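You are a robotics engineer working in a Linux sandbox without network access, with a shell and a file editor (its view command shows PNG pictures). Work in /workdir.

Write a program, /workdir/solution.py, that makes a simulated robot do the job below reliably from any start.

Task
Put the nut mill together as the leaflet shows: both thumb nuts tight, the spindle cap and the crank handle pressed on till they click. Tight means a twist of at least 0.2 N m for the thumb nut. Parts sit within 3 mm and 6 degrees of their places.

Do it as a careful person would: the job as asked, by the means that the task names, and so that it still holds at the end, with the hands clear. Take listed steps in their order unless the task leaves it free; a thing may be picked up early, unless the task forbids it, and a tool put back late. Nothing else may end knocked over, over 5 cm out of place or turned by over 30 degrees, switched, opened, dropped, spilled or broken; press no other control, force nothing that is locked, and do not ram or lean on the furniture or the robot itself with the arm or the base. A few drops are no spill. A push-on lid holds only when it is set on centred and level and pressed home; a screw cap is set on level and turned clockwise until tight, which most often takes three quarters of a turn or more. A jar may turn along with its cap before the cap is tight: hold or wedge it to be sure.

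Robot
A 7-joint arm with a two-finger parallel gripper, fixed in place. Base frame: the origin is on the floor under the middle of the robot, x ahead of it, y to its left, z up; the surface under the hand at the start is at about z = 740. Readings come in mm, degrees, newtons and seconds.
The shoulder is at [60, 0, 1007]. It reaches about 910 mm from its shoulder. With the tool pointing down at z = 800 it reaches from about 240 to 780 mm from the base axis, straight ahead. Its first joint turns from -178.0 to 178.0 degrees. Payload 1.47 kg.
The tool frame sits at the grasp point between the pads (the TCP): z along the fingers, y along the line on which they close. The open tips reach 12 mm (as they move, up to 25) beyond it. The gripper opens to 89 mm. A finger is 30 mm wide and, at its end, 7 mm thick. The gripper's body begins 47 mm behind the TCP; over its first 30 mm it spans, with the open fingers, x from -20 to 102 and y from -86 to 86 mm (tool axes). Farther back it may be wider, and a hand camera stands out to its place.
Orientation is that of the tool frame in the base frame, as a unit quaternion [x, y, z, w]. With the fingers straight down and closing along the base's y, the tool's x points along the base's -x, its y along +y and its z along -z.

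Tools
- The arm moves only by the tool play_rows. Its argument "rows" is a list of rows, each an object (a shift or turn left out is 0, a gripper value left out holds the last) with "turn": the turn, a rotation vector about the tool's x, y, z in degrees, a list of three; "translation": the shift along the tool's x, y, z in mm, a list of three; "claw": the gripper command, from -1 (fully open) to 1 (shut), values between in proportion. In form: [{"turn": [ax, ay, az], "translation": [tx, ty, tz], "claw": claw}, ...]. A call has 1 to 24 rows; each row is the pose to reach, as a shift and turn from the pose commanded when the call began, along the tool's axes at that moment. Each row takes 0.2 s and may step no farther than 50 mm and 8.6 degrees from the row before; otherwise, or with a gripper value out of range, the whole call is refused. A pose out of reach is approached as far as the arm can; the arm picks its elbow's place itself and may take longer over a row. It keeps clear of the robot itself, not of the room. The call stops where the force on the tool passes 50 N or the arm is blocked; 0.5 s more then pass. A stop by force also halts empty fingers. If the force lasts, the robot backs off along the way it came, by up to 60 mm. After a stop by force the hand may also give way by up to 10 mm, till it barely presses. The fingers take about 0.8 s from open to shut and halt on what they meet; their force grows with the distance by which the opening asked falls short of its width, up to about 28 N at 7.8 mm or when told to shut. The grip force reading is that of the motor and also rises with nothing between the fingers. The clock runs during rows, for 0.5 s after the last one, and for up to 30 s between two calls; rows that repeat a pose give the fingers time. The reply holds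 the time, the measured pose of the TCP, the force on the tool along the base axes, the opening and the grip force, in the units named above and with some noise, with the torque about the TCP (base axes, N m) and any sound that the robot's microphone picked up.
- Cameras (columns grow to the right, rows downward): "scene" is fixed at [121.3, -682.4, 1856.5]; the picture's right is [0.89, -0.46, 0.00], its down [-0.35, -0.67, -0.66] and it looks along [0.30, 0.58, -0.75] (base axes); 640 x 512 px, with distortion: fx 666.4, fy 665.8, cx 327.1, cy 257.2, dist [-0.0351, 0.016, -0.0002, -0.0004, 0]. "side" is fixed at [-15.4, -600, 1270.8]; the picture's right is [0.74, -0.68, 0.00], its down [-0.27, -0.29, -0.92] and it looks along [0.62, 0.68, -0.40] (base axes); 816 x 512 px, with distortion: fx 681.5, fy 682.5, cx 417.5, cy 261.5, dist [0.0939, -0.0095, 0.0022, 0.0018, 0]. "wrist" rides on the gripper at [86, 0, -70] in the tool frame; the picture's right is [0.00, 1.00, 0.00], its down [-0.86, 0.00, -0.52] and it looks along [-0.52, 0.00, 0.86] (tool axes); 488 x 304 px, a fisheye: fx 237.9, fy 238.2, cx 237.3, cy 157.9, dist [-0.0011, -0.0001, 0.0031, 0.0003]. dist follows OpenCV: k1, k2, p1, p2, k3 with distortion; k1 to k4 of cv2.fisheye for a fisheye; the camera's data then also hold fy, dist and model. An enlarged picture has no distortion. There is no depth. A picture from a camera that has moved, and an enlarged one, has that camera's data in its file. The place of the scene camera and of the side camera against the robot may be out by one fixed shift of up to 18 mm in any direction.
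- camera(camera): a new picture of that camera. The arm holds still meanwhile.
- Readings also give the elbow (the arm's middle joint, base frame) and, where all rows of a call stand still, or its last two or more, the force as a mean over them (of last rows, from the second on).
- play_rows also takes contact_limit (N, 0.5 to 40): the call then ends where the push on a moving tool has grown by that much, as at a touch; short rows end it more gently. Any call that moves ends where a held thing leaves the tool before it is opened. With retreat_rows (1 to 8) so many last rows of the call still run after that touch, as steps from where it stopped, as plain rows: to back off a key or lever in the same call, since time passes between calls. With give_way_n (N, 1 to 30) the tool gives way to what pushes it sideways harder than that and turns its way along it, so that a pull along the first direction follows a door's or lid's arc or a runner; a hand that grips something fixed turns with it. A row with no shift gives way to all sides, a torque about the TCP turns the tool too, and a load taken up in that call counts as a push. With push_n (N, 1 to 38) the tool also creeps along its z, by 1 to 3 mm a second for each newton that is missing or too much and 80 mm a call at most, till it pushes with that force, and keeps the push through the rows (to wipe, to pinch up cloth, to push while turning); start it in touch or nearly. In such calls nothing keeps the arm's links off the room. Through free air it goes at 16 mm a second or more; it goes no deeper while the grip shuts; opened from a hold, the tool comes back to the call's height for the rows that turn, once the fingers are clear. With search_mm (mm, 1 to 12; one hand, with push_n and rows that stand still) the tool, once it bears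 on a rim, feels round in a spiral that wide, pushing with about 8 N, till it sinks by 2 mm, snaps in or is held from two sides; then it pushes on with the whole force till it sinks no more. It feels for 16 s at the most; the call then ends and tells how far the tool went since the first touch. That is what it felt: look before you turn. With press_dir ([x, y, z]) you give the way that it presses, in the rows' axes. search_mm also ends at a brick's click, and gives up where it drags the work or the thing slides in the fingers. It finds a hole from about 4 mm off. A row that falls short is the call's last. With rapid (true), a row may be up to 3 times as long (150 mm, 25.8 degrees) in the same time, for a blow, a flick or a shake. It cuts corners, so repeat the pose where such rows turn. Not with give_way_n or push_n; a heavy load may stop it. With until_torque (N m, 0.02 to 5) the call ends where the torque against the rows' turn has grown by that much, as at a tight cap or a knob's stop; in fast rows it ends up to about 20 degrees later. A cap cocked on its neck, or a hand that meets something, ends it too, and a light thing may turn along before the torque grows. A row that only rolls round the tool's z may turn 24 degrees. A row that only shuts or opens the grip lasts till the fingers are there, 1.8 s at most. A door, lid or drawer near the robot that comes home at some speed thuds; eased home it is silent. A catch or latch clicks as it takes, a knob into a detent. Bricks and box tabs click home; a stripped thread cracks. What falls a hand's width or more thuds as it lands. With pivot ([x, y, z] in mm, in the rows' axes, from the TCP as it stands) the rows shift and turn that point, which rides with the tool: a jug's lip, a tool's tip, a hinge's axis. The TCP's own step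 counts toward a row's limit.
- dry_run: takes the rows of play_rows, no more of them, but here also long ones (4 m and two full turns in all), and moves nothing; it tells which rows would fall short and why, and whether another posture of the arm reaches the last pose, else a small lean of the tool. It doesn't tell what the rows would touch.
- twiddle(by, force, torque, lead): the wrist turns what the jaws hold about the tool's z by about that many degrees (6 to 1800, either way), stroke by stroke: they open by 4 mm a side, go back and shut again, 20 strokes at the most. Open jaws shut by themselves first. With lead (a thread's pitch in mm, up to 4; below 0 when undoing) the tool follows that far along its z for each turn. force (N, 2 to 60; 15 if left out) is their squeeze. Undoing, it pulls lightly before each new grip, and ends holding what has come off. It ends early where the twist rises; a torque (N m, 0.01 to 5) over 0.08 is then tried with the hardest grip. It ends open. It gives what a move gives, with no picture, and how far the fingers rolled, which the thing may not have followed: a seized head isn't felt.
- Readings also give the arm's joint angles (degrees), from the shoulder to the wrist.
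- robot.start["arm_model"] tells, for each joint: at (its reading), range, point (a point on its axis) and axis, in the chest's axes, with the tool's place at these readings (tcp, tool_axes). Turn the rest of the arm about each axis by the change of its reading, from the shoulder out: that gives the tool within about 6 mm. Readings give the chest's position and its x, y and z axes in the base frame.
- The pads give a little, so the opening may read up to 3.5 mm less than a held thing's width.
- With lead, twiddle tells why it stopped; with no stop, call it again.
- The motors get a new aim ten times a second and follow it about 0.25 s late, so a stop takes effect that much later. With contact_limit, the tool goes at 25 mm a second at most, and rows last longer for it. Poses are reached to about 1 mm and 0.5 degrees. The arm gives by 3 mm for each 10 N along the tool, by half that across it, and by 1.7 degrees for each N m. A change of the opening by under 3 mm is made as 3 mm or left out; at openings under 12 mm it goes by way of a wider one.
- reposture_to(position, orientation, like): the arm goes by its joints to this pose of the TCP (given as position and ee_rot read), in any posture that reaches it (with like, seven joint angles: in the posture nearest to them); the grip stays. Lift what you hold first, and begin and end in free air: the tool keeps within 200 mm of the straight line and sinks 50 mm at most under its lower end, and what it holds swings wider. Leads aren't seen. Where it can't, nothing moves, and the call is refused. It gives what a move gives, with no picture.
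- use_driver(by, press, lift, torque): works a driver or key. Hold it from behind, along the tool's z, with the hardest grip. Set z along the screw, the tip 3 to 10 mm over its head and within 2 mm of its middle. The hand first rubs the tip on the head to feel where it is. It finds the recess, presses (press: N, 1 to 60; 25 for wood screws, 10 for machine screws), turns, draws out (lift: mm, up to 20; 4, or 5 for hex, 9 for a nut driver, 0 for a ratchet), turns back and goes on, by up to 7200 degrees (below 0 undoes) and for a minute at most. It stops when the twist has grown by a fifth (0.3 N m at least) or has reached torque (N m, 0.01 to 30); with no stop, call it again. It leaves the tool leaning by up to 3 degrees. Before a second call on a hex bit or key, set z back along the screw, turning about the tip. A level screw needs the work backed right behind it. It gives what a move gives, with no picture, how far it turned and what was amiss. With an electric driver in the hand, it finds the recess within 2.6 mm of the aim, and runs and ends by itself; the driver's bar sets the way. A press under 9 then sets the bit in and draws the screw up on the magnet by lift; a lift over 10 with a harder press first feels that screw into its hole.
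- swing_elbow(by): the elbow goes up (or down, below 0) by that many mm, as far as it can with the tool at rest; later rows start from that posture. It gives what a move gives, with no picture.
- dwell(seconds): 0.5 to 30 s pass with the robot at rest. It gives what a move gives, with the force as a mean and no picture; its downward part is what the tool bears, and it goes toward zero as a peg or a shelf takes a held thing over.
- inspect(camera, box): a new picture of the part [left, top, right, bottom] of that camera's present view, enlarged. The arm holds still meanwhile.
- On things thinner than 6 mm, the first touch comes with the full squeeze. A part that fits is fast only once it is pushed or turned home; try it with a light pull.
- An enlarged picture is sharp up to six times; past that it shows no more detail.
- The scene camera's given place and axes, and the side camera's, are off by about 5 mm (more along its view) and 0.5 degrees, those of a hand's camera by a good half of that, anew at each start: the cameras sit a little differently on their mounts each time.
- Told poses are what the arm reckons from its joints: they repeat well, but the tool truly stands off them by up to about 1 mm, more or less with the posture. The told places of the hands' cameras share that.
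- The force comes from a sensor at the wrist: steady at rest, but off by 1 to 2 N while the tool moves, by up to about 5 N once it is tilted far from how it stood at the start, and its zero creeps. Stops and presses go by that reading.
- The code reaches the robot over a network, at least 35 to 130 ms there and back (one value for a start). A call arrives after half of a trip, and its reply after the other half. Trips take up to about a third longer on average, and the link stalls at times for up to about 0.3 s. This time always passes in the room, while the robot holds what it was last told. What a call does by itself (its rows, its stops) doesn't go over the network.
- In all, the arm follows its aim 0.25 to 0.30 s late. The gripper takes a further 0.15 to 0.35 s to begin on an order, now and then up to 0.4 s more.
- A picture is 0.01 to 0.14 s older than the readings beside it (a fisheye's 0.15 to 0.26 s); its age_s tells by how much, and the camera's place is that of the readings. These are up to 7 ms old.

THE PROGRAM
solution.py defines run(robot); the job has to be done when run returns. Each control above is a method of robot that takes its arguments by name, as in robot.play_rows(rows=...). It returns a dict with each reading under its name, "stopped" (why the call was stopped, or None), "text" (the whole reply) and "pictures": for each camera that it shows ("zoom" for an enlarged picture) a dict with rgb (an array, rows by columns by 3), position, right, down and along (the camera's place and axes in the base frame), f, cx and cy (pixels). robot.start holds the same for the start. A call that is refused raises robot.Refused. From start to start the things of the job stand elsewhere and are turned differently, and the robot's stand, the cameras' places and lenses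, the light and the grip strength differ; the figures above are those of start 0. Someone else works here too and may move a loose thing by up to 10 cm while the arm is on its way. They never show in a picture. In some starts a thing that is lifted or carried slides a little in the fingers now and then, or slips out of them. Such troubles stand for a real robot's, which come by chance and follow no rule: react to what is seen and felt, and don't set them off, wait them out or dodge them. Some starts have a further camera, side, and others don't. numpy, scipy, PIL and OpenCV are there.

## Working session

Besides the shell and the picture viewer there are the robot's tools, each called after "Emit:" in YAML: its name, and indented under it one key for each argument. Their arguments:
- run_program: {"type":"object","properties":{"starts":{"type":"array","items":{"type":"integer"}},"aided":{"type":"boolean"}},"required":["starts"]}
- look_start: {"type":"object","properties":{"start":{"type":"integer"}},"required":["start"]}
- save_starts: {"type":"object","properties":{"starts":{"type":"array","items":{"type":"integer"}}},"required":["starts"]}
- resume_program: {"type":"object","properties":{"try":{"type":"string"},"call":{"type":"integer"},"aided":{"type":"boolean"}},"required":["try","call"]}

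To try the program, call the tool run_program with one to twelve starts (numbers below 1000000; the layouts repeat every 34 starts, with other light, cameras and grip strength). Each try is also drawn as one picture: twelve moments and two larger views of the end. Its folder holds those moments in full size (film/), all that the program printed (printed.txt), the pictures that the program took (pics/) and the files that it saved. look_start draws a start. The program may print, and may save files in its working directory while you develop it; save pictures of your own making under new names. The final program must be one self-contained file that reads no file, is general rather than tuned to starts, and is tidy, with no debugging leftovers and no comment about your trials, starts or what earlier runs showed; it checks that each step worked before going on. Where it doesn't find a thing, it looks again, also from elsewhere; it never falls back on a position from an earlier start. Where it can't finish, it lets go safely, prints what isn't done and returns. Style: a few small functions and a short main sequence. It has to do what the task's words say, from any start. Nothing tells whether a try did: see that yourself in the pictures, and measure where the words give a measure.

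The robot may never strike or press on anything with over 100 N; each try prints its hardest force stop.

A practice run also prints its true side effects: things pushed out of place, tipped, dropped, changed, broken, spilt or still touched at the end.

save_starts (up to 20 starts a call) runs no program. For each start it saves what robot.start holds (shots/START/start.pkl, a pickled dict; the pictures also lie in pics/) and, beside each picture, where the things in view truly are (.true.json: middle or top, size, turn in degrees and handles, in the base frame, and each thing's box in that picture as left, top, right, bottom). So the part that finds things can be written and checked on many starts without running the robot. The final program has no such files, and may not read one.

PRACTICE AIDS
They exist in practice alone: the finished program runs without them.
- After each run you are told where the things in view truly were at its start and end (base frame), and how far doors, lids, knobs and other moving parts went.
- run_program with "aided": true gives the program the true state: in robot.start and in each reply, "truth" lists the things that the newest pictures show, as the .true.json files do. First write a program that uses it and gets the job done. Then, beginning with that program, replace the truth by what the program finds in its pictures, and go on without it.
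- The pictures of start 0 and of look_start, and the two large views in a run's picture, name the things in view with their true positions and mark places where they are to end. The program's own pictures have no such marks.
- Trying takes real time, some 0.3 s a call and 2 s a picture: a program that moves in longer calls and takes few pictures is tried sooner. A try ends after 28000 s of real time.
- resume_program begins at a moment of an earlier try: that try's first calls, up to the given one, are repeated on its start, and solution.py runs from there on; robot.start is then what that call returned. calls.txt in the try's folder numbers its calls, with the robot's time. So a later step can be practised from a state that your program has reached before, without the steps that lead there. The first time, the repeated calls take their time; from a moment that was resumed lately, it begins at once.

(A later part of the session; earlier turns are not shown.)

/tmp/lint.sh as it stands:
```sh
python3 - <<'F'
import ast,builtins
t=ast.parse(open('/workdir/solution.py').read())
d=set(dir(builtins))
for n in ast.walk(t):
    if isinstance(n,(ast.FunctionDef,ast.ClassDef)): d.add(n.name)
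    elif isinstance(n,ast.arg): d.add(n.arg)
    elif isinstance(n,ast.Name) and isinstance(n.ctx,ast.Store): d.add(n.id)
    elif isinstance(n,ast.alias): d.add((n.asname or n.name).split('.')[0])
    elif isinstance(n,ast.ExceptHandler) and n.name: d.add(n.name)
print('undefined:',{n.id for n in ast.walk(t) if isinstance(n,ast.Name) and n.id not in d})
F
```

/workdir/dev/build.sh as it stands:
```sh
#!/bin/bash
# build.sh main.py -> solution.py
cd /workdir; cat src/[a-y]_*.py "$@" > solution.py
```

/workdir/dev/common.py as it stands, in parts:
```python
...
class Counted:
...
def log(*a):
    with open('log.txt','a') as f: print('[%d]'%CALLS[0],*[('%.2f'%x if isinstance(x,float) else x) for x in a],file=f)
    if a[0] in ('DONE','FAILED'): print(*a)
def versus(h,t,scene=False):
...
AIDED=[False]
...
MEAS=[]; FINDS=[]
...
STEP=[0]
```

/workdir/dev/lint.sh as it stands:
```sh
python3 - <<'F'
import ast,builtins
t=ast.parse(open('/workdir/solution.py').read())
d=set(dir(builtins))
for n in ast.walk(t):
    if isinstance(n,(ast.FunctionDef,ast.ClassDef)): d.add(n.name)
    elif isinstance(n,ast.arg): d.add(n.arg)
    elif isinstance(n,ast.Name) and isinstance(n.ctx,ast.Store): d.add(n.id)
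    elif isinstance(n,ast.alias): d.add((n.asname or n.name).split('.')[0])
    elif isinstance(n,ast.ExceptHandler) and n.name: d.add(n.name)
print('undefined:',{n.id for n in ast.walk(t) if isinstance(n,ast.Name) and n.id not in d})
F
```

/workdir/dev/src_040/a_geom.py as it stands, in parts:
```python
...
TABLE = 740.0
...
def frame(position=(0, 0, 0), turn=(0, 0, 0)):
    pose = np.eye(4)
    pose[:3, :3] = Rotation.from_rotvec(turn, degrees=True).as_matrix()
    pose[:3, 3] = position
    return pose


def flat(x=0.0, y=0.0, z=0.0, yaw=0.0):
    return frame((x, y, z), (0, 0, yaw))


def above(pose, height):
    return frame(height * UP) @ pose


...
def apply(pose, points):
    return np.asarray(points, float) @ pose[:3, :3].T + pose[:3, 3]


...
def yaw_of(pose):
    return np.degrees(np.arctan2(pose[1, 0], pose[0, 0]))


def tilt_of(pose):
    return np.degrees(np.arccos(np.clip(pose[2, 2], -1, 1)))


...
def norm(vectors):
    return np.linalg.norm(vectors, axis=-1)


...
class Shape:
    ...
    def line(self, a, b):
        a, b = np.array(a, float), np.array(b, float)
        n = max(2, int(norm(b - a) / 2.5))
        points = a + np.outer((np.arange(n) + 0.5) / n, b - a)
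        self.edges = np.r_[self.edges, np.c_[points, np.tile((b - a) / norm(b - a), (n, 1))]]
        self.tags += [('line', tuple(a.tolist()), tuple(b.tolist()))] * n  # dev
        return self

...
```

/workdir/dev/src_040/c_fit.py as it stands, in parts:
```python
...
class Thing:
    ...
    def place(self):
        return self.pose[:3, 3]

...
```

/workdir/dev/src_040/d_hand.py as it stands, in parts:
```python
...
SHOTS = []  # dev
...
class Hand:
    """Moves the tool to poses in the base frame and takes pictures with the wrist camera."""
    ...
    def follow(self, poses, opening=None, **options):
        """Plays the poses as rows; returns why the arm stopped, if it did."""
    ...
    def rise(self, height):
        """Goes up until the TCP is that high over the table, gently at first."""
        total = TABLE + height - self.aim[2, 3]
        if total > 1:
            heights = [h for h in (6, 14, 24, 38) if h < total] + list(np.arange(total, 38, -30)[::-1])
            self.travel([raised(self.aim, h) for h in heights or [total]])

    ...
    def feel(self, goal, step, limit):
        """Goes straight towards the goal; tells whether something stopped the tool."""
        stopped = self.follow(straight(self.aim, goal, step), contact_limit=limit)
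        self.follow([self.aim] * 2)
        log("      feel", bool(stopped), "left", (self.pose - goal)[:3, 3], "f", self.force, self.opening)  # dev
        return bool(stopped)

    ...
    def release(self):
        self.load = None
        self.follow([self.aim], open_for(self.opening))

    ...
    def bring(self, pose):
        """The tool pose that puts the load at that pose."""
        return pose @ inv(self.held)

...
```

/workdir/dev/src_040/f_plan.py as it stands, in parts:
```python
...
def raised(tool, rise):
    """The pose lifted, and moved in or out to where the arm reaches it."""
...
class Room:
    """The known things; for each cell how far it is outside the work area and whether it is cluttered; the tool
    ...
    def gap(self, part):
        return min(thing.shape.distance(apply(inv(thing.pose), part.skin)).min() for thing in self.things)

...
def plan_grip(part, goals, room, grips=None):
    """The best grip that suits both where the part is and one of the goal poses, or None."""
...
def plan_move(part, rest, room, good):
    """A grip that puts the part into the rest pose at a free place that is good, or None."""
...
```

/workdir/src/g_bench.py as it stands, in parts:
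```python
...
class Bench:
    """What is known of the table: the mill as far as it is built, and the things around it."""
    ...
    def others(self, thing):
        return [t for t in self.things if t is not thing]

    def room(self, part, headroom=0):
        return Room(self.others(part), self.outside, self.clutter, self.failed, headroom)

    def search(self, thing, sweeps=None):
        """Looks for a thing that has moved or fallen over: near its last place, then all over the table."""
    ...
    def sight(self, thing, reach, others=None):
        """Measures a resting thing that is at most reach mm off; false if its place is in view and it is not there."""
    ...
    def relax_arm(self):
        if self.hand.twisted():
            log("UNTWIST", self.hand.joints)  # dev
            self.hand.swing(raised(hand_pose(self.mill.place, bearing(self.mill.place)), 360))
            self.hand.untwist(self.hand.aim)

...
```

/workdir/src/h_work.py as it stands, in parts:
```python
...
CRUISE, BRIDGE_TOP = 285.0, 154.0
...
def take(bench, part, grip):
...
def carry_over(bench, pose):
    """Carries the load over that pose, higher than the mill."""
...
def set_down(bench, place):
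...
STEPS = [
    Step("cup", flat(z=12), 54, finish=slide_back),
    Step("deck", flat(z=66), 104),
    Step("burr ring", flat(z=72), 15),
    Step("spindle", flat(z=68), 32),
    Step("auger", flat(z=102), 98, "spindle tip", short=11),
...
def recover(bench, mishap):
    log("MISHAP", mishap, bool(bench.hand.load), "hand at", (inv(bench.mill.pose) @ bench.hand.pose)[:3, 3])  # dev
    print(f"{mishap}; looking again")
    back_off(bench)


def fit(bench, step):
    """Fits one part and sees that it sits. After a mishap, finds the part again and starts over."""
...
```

View /tmp/a.png

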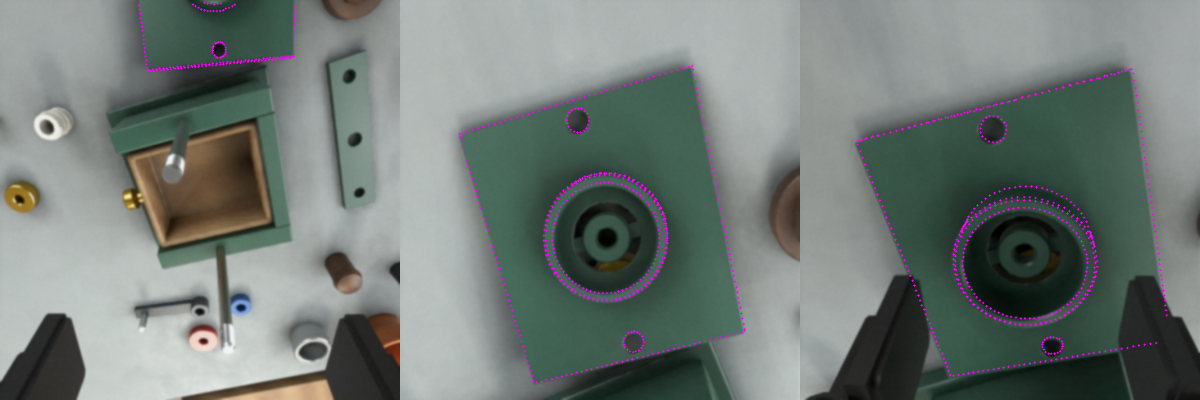

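```bash
cd /workdir; cat > dev/m_prop.py <<'EOF'
def prop(bench,part,rng):
    hand=bench.hand; room=bench.room(part)
    lows=[t for t in bench.others(part) if t.kind in('nut','collar','red ring','cap')]
    for _ in range(150):
        under=lows[rng.integers(len(lows))]; yaw=yaw_of(part.pose)+rng.uniform(-40,40)
        off=(rng.choice([-1,1])*rng.uniform(30,50),0,0) if part.kind=='bridge' else apply(flat(yaw=rng.uniform(0,360)),(rng.uniform(25,48) if part.kind=='deck' else 32,0,0))
        goal=flat(*under.place[:2],TABLE,yaw)@frame(off)
        if Room([t for t in room.things if t is not under],bench.outside,bench.clutter).gap(Thing(part.kind,goal))<4 or not 380<norm(goal[:2,3])<720: continue
        goal=above(goal,under.shape.top+3); g=plan_grip(part,[goal],room)
        if g: break
    else: return log('NOPROP',part.kind)
    take(bench,part,g); carry_over(bench,goal); hand.line(raised(hand.bring(goal),20)); hand.feel(hand.bring(goal),3,5); hand.release()
    hand.follow([hand.aim]*3,min(89,hand.opening+20)); hand.rise(CRUISE)
    bench.search(part); log('FOUND',part.kind,'on',under.kind,float(tilt_of(part.pose)),part.place,versus(hand,part,True)); return True
def run(robot):
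    AIDED[0]='truth' in robot.start
    robot=Counted(robot)
    try:
        bench=Bench(Hand(robot)); hand=bench.hand; rng=np.random.default_rng(int(bench.mill.place[0]))
        for k,kind in enumerate(('cup','deck','bridge')):
            part=bench.part(kind); STEP[0]=min(k,2)
            try: bench.relax_arm(); ok=prop(bench,part,rng)
            except Mishap as m: recover(bench,m); bench.search(part); ok=False
            if k<2: fit(bench,STEPS[k]); print(kind,'propped' if ok else 'plain','fitted')
            elif ok:
                g=plan_move(part,flat(z=TABLE),bench.room(part),bool); take(bench,part,g); set_down(bench,g.goal); hand.rise(CRUISE); print('bridge propped, moved',bench.sight(part,3))
        log('DONE')
    except Mishap as m: log('FAILED',m)
    finally: pickle.dump((SHOTS,MEAS),open('meas.pkl','wb')); pickle.dump(FINDS,open('finds.pkl','wb'))
EOF
bash dev/build.sh dev/common.py dev/m_prop.py && bash dev/lint.sh
```

```text
undefined: set()
```

Emit:
run_program:
  starts: [33,4,6,9,13,20]
  aided: true

```text
start 33: the program ran to its end; ended at 475 s after 289 calls; force stops 0; side effects: none; picture: runs/043_start33/film.png
truly, at the start (base frame, mm): nut mill base middle [537.0, 82.0, 825.0], turned -92.0 degrees; meal cup middle [504.0, 309.0, 764.0], turned -75.0 degrees; mill deck middle [651.0, 293.0, 750.0], turned -85.0 degrees; burr ring middle [596.0, -156.0, 754.0], turned -178.0 degrees; burr spindle middle [673.0, 178.0, 813.0], turned -101.0 degrees; feed auger middle [432.0, 155.0, 756.0], turned -25.0 degrees; copper hopper middle [682.0, -172.0, 766.0], turned -178.0 degrees; spacer sleeve middle [733.0, 92.0, 777.0], turned -84.0 degrees; spacer sleeve middle [704.0, -86.0, 777.0], turned -64.0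 degrees; mill bridge middle [665.0, 70.0, 744.0], turned -89.0 degrees; blue thrust collar middle [530.0, -81.0, 746.0], turned -9.0 degrees; red setting ring middle [474.0, -120.0, 745.0], turned -111.0 degrees; mill crank middle [453.0, -66.0, 756.0], turned 173.0 degrees; thumb nut middle [366.0, 105.0, 747.0], turned -91.0 degrees; thumb nut middle [575.0, 191.0, 747.0], turned -179.0 degrees; spindle cap middle [373.0, 175.0, 749.0], turned -157.0 degrees
truly, at the end (base frame, mm): nut mill base middle [537.0, 82.0, 825.0], turned -92.0 degrees; meal cup middle [525.0, 83.0, 776.0], turned -92.0 degrees; mill deck middle [536.0, 83.0, 816.0], turned 88.0 degrees; burr ring middle [596.0, -156.0, 754.0], turned -178.0 degrees; burr spindle middle [673.0, 178.0, 813.0], turned -101.0 degrees; feed auger middle [432.0, 155.0, 756.0], turned -25.0 degrees; copper hopper middle [682.0, -172.0, 766.0], turned -178.0 degrees; spacer sleeve middle [733.0, 92.0, 777.0], turned -84.0 degrees; spacer sleeve middle [704.0, -86.0, 777.0], turned -64.0 degrees; mill bridge middle [544.0, 276.0, 744.0], turned -150.0 degrees; blue thrust collar middle [530.0, -81.0, 746.0], turned -9.0 degrees; red setting ring middle [474.0, -120.0, 745.0], turned -111.0 degrees; mill crank middle [453.0, -66.0, 756.0], turned 173.0 degrees; thumb nut middle [368.0, 106.0, 747.0], turned -89.0 degrees; thumb nut middle [575.0, 191.0, 747.0], turned -179.0 degrees; spindle cap middle [371.0, 173.0, 749.0], turned -157.0 degrees
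something is in the way of the cup; looking again
cup propped fitted
deck propped fitted
bridge propped, moved True
DONE

start 4: the program ran to its end; ended at 384 s after 249 calls; force stops 0; side effects: none; picture: runs/043_start4/film.png
truly, at the start (base frame, mm): nut mill base middle [530.0, 60.0, 825.0], turned -90.0 degrees; meal cup middle [345.0, 183.0, 764.0], turned -33.0 degrees; mill deck middle [664.0, 256.0, 750.0], turned -100.0 degrees; burr ring middle [374.0, -23.0, 754.0], turned 45.0 degrees; burr spindle middle [715.0, 89.0, 813.0], turned -90.0 degrees; feed auger middle [677.0, -121.0, 756.0], turned 55.0 degrees; copper hopper middle [731.0, -224.0, 766.0], turned -127.0 degrees; spacer sleeve middle [692.0, -33.0, 777.0], turned -78.0 degrees; spacer sleeve middle [736.0, -121.0, 777.0], turned -71.0 degrees; mill bridge middle [651.0, 73.0, 744.0], turned -93.0 degrees; blue thrust collar middle [449.0, -212.0, 746.0], turned 92.0 degrees; red setting ring middle [291.0, -185.0, 745.0], turned -60.0 degrees; mill crank middle [614.0, -178.0, 756.0], turned -1.0 degrees; thumb nut middle [500.0, 250.0, 747.0], turned -51.0 degrees; thumb nut middle [565.0, -46.0, 747.0], turned 149.0 degrees; spindle cap middle [491.0, -243.0, 749.0], turned -22.0 degrees
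truly, at the end (base frame, mm): nut mill base middle [530.0, 60.0, 825.0], turned -90.0 degrees; meal cup middle [519.0, 60.0, 776.0], turned -90.0 degrees; mill deck middle [530.0, 60.0, 816.0], turned -90.0 degrees; burr ring middle [374.0, -23.0, 754.0], turned 45.0 degrees; burr spindle middle [715.0, 89.0, 813.0], turned -90.0 degrees; feed auger middle [677.0, -121.0, 756.0], turned 55.0 degrees; copper hopper middle [731.0, -224.0, 766.0], turned -127.0 degrees; spacer sleeve middle [692.0, -33.0, 777.0], turned -78.0 degrees; spacer sleeve middle [736.0, -121.0, 777.0], turned -71.0 degrees; mill bridge middle [620.0, 228.0, 744.0], turned -150.0 degrees; blue thrust collar middle [449.0, -214.0, 746.0], turned 92.0 degrees; red setting ring middle [291.0, -185.0, 745.0], turned -60.0 degrees; mill crank middle [614.0, -178.0, 756.0], turned -1.0 degrees; thumb nut middle [500.0, 251.0, 747.0], turned -51.0 degrees; thumb nut middle [565.0, -46.0, 747.0], turned 149.0 degrees; spindle cap middle [491.0, -243.0, 749.0], turned -22.0 degrees
cup propped fitted
the part has slipped out of the fingers; looking again
deck plain fitted
bridge propped, moved True
DONE

start 6: the program ran to its end; ended at 452 s after 277 calls; force stops 0; side effects: none; picture: runs/043_start6/film.png
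truly, at the start (base frame, mm): nut mill base middle [593.0, 10.0, 825.0], turned -97.0 degrees; meal cup middle [575.0, 258.0, 764.0], turned -91.0 degrees; mill deck middle [738.0, 246.0, 750.0], turned -98.0 degrees; burr ring middle [700.0, -121.0, 754.0], turned 103.0 degrees; burr spindle middle [668.0, 135.0, 813.0], turned -127.0 degrees; feed auger middle [619.0, -107.0, 756.0], turned -162.0 degrees; copper hopper middle [784.0, -219.0, 766.0], turned -150.0 degrees; spacer sleeve middle [779.0, -6.0, 777.0], turned -72.0 degrees; spacer sleeve middle [696.0, -34.0, 777.0], turned -73.0 degrees; mill bridge middle [758.0, 98.0, 744.0], turned -71.0 degrees; blue thrust collar middle [461.0, 149.0, 746.0], turned -179.0 degrees; red setting ring middle [491.0, -207.0, 745.0], turned -174.0 degrees; mill crank middle [470.0, 5.0, 756.0], turned -57.0 degrees; thumb nut middle [390.0, 110.0, 747.0], turned 11.0 degrees; thumb nut middle [571.0, 125.0, 747.0], turned 152.0 degrees; spindle cap middle [587.0, -190.0, 749.0], turned -35.0 degrees
truly, at the end (base frame, mm): nut mill base middle [593.0, 10.0, 825.0], turned -97.0 degrees; meal cup middle [582.0, 12.0, 776.0], turned -97.0 degrees; mill deck middle [594.0, 10.0, 816.0], turned -97.0 degrees; burr ring middle [700.0, -121.0, 754.0], turned 103.0 degrees; burr spindle middle [668.0, 135.0, 813.0], turned -127.0 degrees; feed auger middle [619.0, -107.0, 756.0], turned -162.0 degrees; copper hopper middle [784.0, -219.0, 766.0], turned -150.0 degrees; spacer sleeve middle [779.0, -6.0, 777.0], turned -72.0 degrees; spacer sleeve middle [696.0, -34.0, 777.0], turned -73.0 degrees; mill bridge middle [575.0, 223.0, 744.0], turned 29.0 degrees; blue thrust collar middle [474.0, 123.0, 746.0], turned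 147.0 degrees; red setting ring middle [491.0, -207.0, 745.0], turned -174.0 degrees; mill crank middle [470.0, 5.0, 756.0], turned -57.0 degrees; thumb nut middle [390.0, 110.0, 747.0], turned 11.0 degrees; thumb nut middle [571.0, 125.0, 747.0], turned 152.0 degrees; spindle cap middle [587.0, -189.0, 749.0], turned -35.0 degrees
cup propped fitted
deck propped fitted
bridge propped, moved True
DONE

start 9: the program ran to its end; ended at 430 s after 258 calls; force stops 0; side effects: none; picture: runs/043_start9/film.png
truly, at the start (base frame, mm): nut mill base middle [577.0, 153.0, 825.0], turned -89.0 degrees; meal cup middle [575.0, 365.0, 764.0], turned -85.0 degrees; mill deck middle [723.0, 357.0, 750.0], turned -93.0 degrees; burr ring middle [541.0, 270.0, 754.0], turned -109.0 degrees; burr spindle middle [764.0, 222.0, 813.0], turned -94.0 degrees; feed auger middle [458.0, 57.0, 756.0], turned -109.0 degrees; copper hopper middle [578.0, -32.0, 766.0], turned 116.0 degrees; spacer sleeve middle [778.0, 121.0, 777.0], turned -74.0 degrees; spacer sleeve middle [690.0, -50.0, 777.0], turned -57.0 degrees; mill bridge middle [725.0, 99.0, 744.0], turned -84.0 degrees; blue thrust collar middle [665.0, 45.0, 746.0], turned 60.0 degrees; red setting ring middle [673.0, -130.0, 745.0], turned -37.0 degrees; mill crank middle [439.0, 129.0, 756.0], turned -31.0 degrees; thumb nut middle [477.0, 297.0, 747.0], turned -60.0 degrees; thumb nut middle [695.0, 207.0, 747.0], turned 37.0 degrees; spindle cap middle [385.0, 60.0, 749.0], turned -19.0 degrees
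truly, at the end (base frame, mm): nut mill base middle [577.0, 153.0, 825.0], turned -89.0 degrees; meal cup middle [566.0, 152.0, 776.0], turned -88.0 degrees; mill deck middle [577.0, 153.0, 816.0], turned -89.0 degrees; burr ring middle [541.0, 270.0, 754.0], turned -109.0 degrees; burr spindle middle [764.0, 222.0, 813.0], turned -94.0 degrees; feed auger middle [458.0, 57.0, 756.0], turned -109.0 degrees; copper hopper middle [578.0, -32.0, 766.0], turned 116.0 degrees; spacer sleeve middle [778.0, 121.0, 777.0], turned -74.0 degrees; spacer sleeve middle [690.0, -50.0, 777.0], turned -57.0 degrees; mill bridge middle [565.0, 360.0, 744.0], turned 30.0 degrees; blue thrust collar middle [665.0, 45.0, 746.0], turned 60.0 degrees; red setting ring middle [673.0, -130.0, 745.0], turned -37.0 degrees; mill crank middle [439.0, 129.0, 756.0], turned -31.0 degrees; thumb nut middle [477.0, 297.0, 747.0], turned -60.0 degrees; thumb nut middle [695.0, 207.0, 747.0], turned 37.0 degrees; spindle cap middle [386.0, 59.0, 749.0], turned -19.0 degrees
cup propped fitted
deck propped fitted
bridge propped, moved True
DONE

start 13: the program ran to its end; ended at 756 s after 558 calls; force stops 0; side effects: none; picture: runs/043_start13/film.png
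truly, at the start (base frame, mm): nut mill base middle [520.0, 136.0, 825.0], turned -86.0 degrees; meal cup middle [433.0, 301.0, 764.0], turned -12.0 degrees; mill deck middle [659.0, 325.0, 750.0], turned -177.0 degrees; burr ring middle [566.0, 8.0, 754.0], turned -77.0 degrees; burr spindle middle [703.0, 214.0, 813.0], turned -90.0 degrees; feed auger middle [389.0, 37.0, 756.0], turned -121.0 degrees; copper hopper middle [668.0, -138.0, 766.0], turned 180.0 degrees; spacer sleeve middle [710.0, 28.0, 777.0], turned -108.0 degrees; spacer sleeve middle [709.0, -55.0, 777.0], turned -89.0 degrees; mill bridge middle [653.0, 43.0, 744.0], turned 99.0 degrees; blue thrust collar middle [405.0, 108.0, 746.0], turned 132.0 degrees; red setting ring middle [459.0, -32.0, 745.0], turned -135.0 degrees; mill crank middle [284.0, -77.0, 756.0], turned -154.0 degrees; thumb nut middle [518.0, 301.0, 747.0], turned 60.0 degrees; thumb nut middle [705.0, 152.0, 747.0], turned -45.0 degrees; spindle cap middle [646.0, -64.0, 749.0], turned 99.0 degrees
truly, at the end (base frame, mm): nut mill base middle [522.0, 136.0, 825.0], turned -86.0 degrees; meal cup middle [524.0, 135.0, 795.0], turned 95.0 degrees; mill deck middle [659.0, 325.0, 750.0], turned -177.0 degrees; burr ring middle [566.0, 8.0, 754.0], turned -77.0 degrees; burr spindle middle [703.0, 214.0, 813.0], turned -90.0 degrees; feed auger middle [389.0, 37.0, 756.0], turned -121.0 degrees; copper hopper middle [668.0, -138.0, 766.0], turned 180.0 degrees; spacer sleeve middle [710.0, 28.0, 777.0], turned -108.0 degrees; spacer sleeve middle [709.0, -55.0, 777.0], turned -89.0 degrees; mill bridge middle [653.0, 43.0, 744.0], turned 99.0 degrees; blue thrust collar middle [405.0, 108.0, 746.0], turned 132.0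 degrees; red setting ring middle [459.0, -33.0, 745.0], turned -134.0 degrees; mill crank middle [284.0, -77.0, 756.0], turned -154.0 degrees; thumb nut middle [518.0, 301.0, 747.0], turned 60.0 degrees; thumb nut middle [705.0, 152.0, 747.0], turned -45.0 degrees; spindle cap middle [646.0, -64.0, 749.0], turned 99.0 degrees
something is in the way of the cup; looking again
the cup is not in the fingers; looking again
the cup has moved; looking again
the cup is not in the fingers; looking again
the cup has moved; looking again
the cup is not in the fingers; looking again
the cup has moved; looking again
the cup has moved; looking again
the cup has moved; looking again
the cup is not in the fingers; looking again
the cup is not in the fingers; looking again
the cup is not in the fingers; looking again
FAILED the cup could not be fitted

start 20: the program ran to its end; ended at 416 s after 291 calls; force stops 0; side effects: none; picture: runs/043_start20/film.png
truly, at the start (base frame, mm): nut mill base middle [595.0, 54.0, 825.0], turned -11.0 degrees; meal cup middle [539.0, 276.0, 764.0], turned -81.0 degrees; mill deck middle [716.0, 258.0, 750.0], turned 165.0 degrees; burr ring middle [608.0, -197.0, 754.0], turned -18.0 degrees; burr spindle middle [767.0, 100.0, 813.0], turned -88.0 degrees; feed auger middle [530.0, 195.0, 756.0], turned -153.0 degrees; copper hopper middle [727.0, -176.0, 766.0], turned -5.0 degrees; spacer sleeve middle [766.0, -11.0, 777.0], turned -63.0 degrees; spacer sleeve middle [657.0, -93.0, 777.0], turned -90.0 degrees; mill bridge middle [710.0, 20.0, 744.0], turned -90.0 degrees; blue thrust collar middle [447.0, 107.0, 746.0], turned 167.0 degrees; red setting ring middle [441.0, -61.0, 745.0], turned 112.0 degrees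; mill crank middle [526.0, -177.0, 756.0], turned -72.0 degrees; thumb nut middle [396.0, 155.0, 747.0], turned 25.0 degrees; thumb nut middle [550.0, -88.0, 747.0], turned -32.0 degrees; spindle cap middle [345.0, -220.0, 749.0], turned -2.0 degrees
truly, at the end (base frame, mm): nut mill base middle [595.0, 54.0, 825.0], turned -11.0 degrees; meal cup middle [593.0, 43.0, 776.0], turned -11.0 degrees; mill deck middle [594.0, 53.0, 816.0], turned 169.0 degrees; burr ring middle [608.0, -197.0, 754.0], turned -18.0 degrees; burr spindle middle [767.0, 100.0, 813.0], turned -88.0 degrees; feed auger middle [530.0, 195.0, 756.0], turned -153.0 degrees; copper hopper middle [727.0, -176.0, 766.0], turned -5.0 degrees; spacer sleeve middle [766.0, -11.0, 777.0], turned -63.0 degrees; spacer sleeve middle [657.0, -93.0, 777.0], turned -90.0 degrees; mill bridge middle [710.0, 20.0, 744.0], turned -90.0 degrees; blue thrust collar middle [447.0, 107.0, 746.0], turned 167.0 degrees; red setting ring middle [441.0, -61.0, 745.0], turned 112.0 degrees; mill crank middle [526.0, -177.0, 756.0], turned -72.0 degrees; thumb nut middle [396.0, 155.0, 747.0], turned 25.0 degrees; thumb nut middle [550.0, -88.0, 747.0], turned -32.0 degrees; spindle cap middle [345.0, -220.0, 749.0], turned -2.0 degrees
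cup propped fitted
the deck has moved; looking again
the deck does not go in; looking again
deck plain fitted
DONE
```

```bash
cd /workdir; cp dev/release_041.py solution.py; for n in 33 4 6 9 13 20; do echo "== $n"; grep -E "slope|FOUND|NOPROP|MISHAP" runs/043_start$n/log.txt | cut -c1-150 | head -12; done; echo; awk '/FOUND cup/{f=1} f' runs/043_start13/log.txt | head -60 | cut -c1-190; grep -B8 "FOUND cup" runs/043_start13/log.txt | cut -c1-200
```

```text
== 33
[96] FOUND cup on nut 0.00 [390.    78.86 740.  ] TRUE [   6.2 -146.1    0. ] tilt 11 yaw -9.0
[107] MISHAP something is in the way of the cup False hand at [   9.26 -187.49   65.9 ]
[130] slope cup 0.53 0.71 16.16 [384.    80.35 748.97] [-0.06 -0.27  0.96]
[199] slope deck 0.60 0.79 9.99 [389.65  69.44 748.59] [ 0.15 -0.08  0.98]
[200] FOUND deck on nut 9.99 [389.65  69.44 748.59] TRUE [  18.1 -145.5    0. ] tilt 10 yaw -28.0
[267] slope bridge 0.53 0.76 9.61 [397.93 211.41 749.74] [0.09 0.14 0.99]
[268] FOUND bridge on cap 9.61 [397.93 211.41 749.74] TRUE [-125.1 -143.5    0. ] tilt 10 yaw -33.0
== 4
[100] slope cup 0.58 0.73 11.33 [ 438.64 -184.85  747.35] [-0.15  0.12  0.98]
[101] FOUND cup on collar 11.33 [ 438.64 -184.85  747.35] TRUE [241.2 -95.    0. ] tilt 11 yaw 63.0
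[145] MISHAP the part has slipped out of the fingers False hand at [-195.17  134.77  161.3 ]
[227] slope bridge 0.64 0.76 7.66 [502.93 203.14 746.61] [ 0.02 -0.13  0.99]
[228] FOUND bridge on nut 7.66 [502.93 203.14 746.61] TRUE [-143.  -27.    0.] tilt 8 yaw 4.0
== 6
[100] slope cup 0.60 0.74 15.59 [ 598.64 -218.56  748.9 ] [ 0.11 -0.25  0.96]
[105] FOUND cup on cap 15.59 [ 598.64 -218.56  748.9 ] TRUE [232.6  36.6   0. ] tilt 15 yaw 32.0
[172] slope deck 0.65 0.81 8.24 [ 458.62 -209.08  746.3 ] [-0.14 -0.03  0.99]
[173] FOUND deck on red ring 8.24 [ 458.62 -209.08  746.3 ] TRUE [ 234.9 -108.2    0. ] tilt 9 yaw 20.0
[255] slope bridge 0.72 0.79 5.33 [434.2  168.04 745.54] [-0.05  0.08  1.  ]
[256] FOUND bridge on collar 0.00 [434. 168. 740.] TRUE [-137.4 -177.1    0. ] tilt 7 yaw 66.0
== 9
[100] slope cup 0.68 0.79 12.48 [ 680.93 -158.99  746.89] [ 0.11 -0.18  0.98]
[101] FOUND cup on red ring 12.48 [ 680.93 -158.99  746.89] TRUE [318.8 101.7   0. ] tilt 12 yaw 32.0
[168] slope deck 0.66 0.81 7.22 [ 642.85 -136.84  747.31] [-0.13  0.01  0.99]
[169] FOUND deck on red ring 7.22 [ 642.85 -136.84  747.31] TRUE [291.1  59.9   0. ] tilt 9 yaw -8.0
[236] slope bridge 0.62 0.80 8.87 [377.58 103.74 749.31] [0.   0.15 0.99]
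[237] FOUND bridge on cap 8.87 [377.58 103.74 749.31] TRUE [  45.5 -199.8    0. ] tilt 10 yaw 7.0
== 13
[99] slope cup 0.68 0.75 9.06 [451.43  -2.01 745.35] [-0.    0.16  0.99]
[100] FOUND cup on red ring 0.00 [451.52   4.99 740.  ] TRUE [127.9 -77.7   0. ] tilt 11 yaw 89.0
[109] MISHAP something is in the way of the cup False hand at [170.21 -84.77  70.7 ]
[132] slope cup 0.68 0.75 9.05 [448.1    0.73 746.33] [-0.01  0.16  0.99]
[189] MISHAP the cup is not in the fingers False hand at [ -0.45 -52.99  71.  ]
[205] MISHAP the cup has moved False hand at [ -0.72 -54.08 109.7 ]
[219] MISHAP the cup is not in the fingers False hand at [  2.13 -54.96  74.5 ]
[234] MISHAP the cup has moved False hand at [ -0.3 -53.7 110.5]
[248] MISHAP the cup is not in the fingers False hand at [  2.17 -54.26  72.3 ]
[257] MISHAP the cup has moved False hand at [ -0.9  -53.77 111.2 ]
[270] MISHAP the cup has moved False hand at [  2.36 -51.37  73.2 ]
[279] MISHAP the cup has moved False hand at [ -0.34 -52.8  110.1 ]
== 20
[99] slope cup 0.62 0.77 14.15 [383.14 188.08 747.68] [-0.02  0.24  0.97]
[104] FOUND cup on nut 14.15 [383.14 188.08 747.68] TRUE [-233.7   95.7    0. ] tilt 13 yaw -71.0
[142] MISHAP the deck has moved False hand at [ 81.59 221.73  68.8 ]
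[234] MISHAP the deck does not go in True hand at [ -0.81   0.68 211.  ]
[291] NOPROP bridge

[100] FOUND cup on red ring 0.00 [451.52   4.99 740.  ] TRUE [127.9 -77.7   0. ] tilt 11 yaw 89.0
[100] plan cup 2.69 [ -4.91 455.12 801.49   7.41   0.  ] [  15.67  489.87  813.49 -102.08   -0.  ]
[102]    see cup 0.58 0.39 d [-1.95 -0.77  0.01] turn [-0.   -0.   -1.34] err [-1.9  2.7 -0. ] t11
[102]    see cup 0.59 0.34 d [-1.9  -0.54  0.01] turn [-0.   -0.   -1.48] err [-1.8  2.5 -0. ] t11
[104]    see cup 0.48 0.40 d [-1.88  1.45 -0.  ] turn [-0.   -0.   -3.18] err [-3.7  1.2 -0. ] t11
[107]       feel True left [ 0.95 -0.12  9.31] f [ 0.85 -1.29  2.21] 20.10
[109]       feel True left [ 0.45 -0.02  9.21] f [ 0.84 -0.3   2.31] 20.10
[109] MISHAP something is in the way of the cup False hand at [170.21 -84.77  70.7 ]
[124]    there? deck 1 0.81
[124]    there? hopper 2 0.75
[124]    there? bridge 2 0.83
[124]    there? red ring 4 0.11
[124]    there? nut 2 0.80
[124]    there? nut 4 0.84
[124]    there? collar 4 0.83
[124]    there? burr ring 4 0.68
[124]    there? spindle 1 0.72
[124]    there? sleeve 2 0.92
[124]    there? sleeve 2 0.91
[124]    there? auger 4 0.52
[124]    there? crank 2 0.58
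[124]    there? handle 6 0.70
[124]    there? cap 2 0.74
[124] find cup | 0.68 0.00 [448.  -3.] up | 0.64 0.00 [448.  -1.] 6 | 0.42 0.00 [448. -12.] up | 0.40 0.00 [464.   1.] 6
[124] knob [0.   0.78 0.14] [180.   0.   0.] [180.     0.     0.14] [0.   0.78 0.  ]
[128] find cup | 0.70 0.00 [448.  -1.] up | 0.68 0.00 [448.  -1.] 6 | 0.43 0.00 [448. -10.] up | 0.38 0.00 [463.  -1.] 6
[128] knob [ 0.    0.83 -0.04] [180.     0.    -0.01] [180.     0.    -0.04] [ 0.    0.83 -0.01]
[132] slope cup 0.68 0.75 9.05 [448.1    0.73 746.33] [-0.01  0.16  0.99]
[132] find None | -0.06 0.55 [397.   8.] -166 | -0.08 0.54 [398.  10.] 174 | -0.28 0.49 [440. -54.] -94 | -0.28 0.59 [415. -51.] 67
[132] plan cup 4.58 [  6.65 447.04 801.49  -1.15   0.  ] [ 15.67 489.87 813.49  77.92   0.  ]
[134]    see cup 0.66 0.52 d [-2.13 -0.94  0.01] turn [ 0.    0.   -0.74] err [-1.8  2.8 -0. ] t10
[134]    see cup 0.65 0.54 d [-2.15 -0.96  0.01] turn [ 0.    0.   -0.79] err [-1.8  2.8 -0. ] t10
[136]    see cup 0.43 0.35 d [-1.6   3.38  0.01] turn [-0.   0.  -3.5] err [-3.1 -0.7 -0. ] t10
[139]       feel False left [ 0.45 -0.13  0.21] f [ 0.24 -0.41 -0.05] 20.10
[140]    see cup 0.38 0.42 d [ 0.25 -2.39 -0.  ] turn [-0.    0.    0.78] err [-2.9  1.7 -0. ] t10
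[141]    grasped 6.30 [ 0.   -0.54  1.12]
[144]    see cup 0.71 0.67 d [-0.58  0.32 -1.24] turn [ 0.35  0.12 -0.92] err [-0.1 -0.3 -0.1] t1
[144]    see cup 0.71 0.68 d [-0.6   0.26 -1.43] turn [ 0.29  0.07 -0.9 ] err [-0.1 -0.4  0.1] t1
[145]    see base 0.64 0.83 d [-0.02 -0.29  0.  ] turn [-0.   -0.    0.12] err [ 0.3 -0.6  0. ] t0
[145]    see base 0.64 0.82 d [-0.02 -0.29  0.  ] turn [-0.   -0.    0.13] err [ 0.3 -0.6  0. ] t0
[147]    see base 0.65 0.75 d [-0.11 -0.1   0.  ] turn [ 0.   -0.   -0.34] err [ 0.2 -0.8  0. ] t0
[147]    see base 0.65 0.76 d [-0.07 -0.07  0.  ] turn [ 0.   -0.   -0.26] err [ 0.2 -0.7  0. ] t0
[148]    see cup 0.72 0.69 d [ 0.11 -0.04  0.32] turn [0.17 0.1  0.02] err [-0.2 -0.5  0.1] t1
[148]    see cup 0.72 0.69 d [-0.01 -0.6   1.46] turn [-0.3   0.22 -0.21] err [-0.8 -0.7 -1. ] t1
[151]       feel False left [ 0.98 -0.18 -0.47] f [ 0.39 -0.41 -0.56] 4.80
[153]       feel True left [-0.62  0.22 18.73] f [-3.32 -0.88  2.63] 6.00
[155]       feel True left [-3.72  0.02  7.43] f [-0.97 -0.37  2.12] 7.20
[155]    lowered to 12.93
[157]       feel False left [ 0.9   0.2  -1.27] f [ 0.17 -0.35 -0.99] 4.80
[159]    see base 0.66 0.77 d [ 0.02  0.32 -0.  ] turn [-0.   -0.    0.07] err [ 0.5 -0.7  0. ] t0
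[159]    see base 0.66 0.77 d [ 0.02  0.32 -0.  ] turn [ 0.   -0.    0.07] err [ 0.5 -0.7  0. ] t0
[160]    see cup 0.72 0.70 d [ 0.   -0.39  0.65] turn [-0.28  0.21 -0.18] err [-0.4 -0.3 -0. ] t1
[160]    see cup 0.72 0.70 d [ 0.01 -0.37  0.68] turn [-0.26  0.21 -0.18] err [-0.3 -0.3 -0.1] t1
[163]       feel False left [ 0.68  0.34 -0.8 ] f [ 0.19 -0.46 -0.52] 4.80
[165]       feel True left [-0.52  0.44 19.1 ] f [-4.01 -0.88  3.36] 6.00
[167]       feel True left [-3.92  0.24  6.4 ] f [-1.17 -0.4   2.35] 7.20
[167]    lowered to 11.93
[169]       feel False left [ 0.6   0.2  -1.07] f [ 0.09 -0.33 -0.85] 4.80
[171]    see base 0.64 0.75 d [-0.07  0.01  0.  ] turn [0.  0.  0.2] err [ 0.5 -0.8  0. ] t0
[171]    see base 0.66 0.74 d [-0.17  0.06  0.  ] turn [0.   0.   0.23] err [ 0.6 -0.9  0. ] t0
[91]    there? handle 5 0.73
[91]    there? cap 2 0.70
[91] find cup | 0.67 0.00 [452.  -6.] up | 0.65 0.00 [452.  -5.] 2 | 0.38 0.00 [451. -17.] up | 0.36 0.00 [468.  -7.] 2
[91] knob [0.   0.78 0.13] [180.     0.    -0.07] [180.     0.     0.13] [ 0.    0.78 -0.07]
[95] find cup | 0.71 0.00 [452.  -5.] up | 0.67 0.00 [452.  -5.] 3 | 0.44 0.00 [466.  -9.] 3 | 0.40 0.00 [451. -15.] up
[95] knob [0.   0.84 0.01] [180.     0.    -0.13] [180.     0.     0.01] [ 0.    0.84 -0.13]
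[99] slope cup 0.68 0.75 9.06 [451.43  -2.01 745.35] [-0.    0.16  0.99]
[99] find None | -0.08 0.52 [401.  16.] -179 | -0.13 0.52 [401.   4.] -173 | -0.14 0.51 [415. -46.] -87 | -0.14 0.52 [453.  82.] 5
[100] FOUND cup on red ring 0.00 [451.52   4.99 740.  ] TRUE [127.9 -77.7   0. ] tilt 11 yaw 89.0
```

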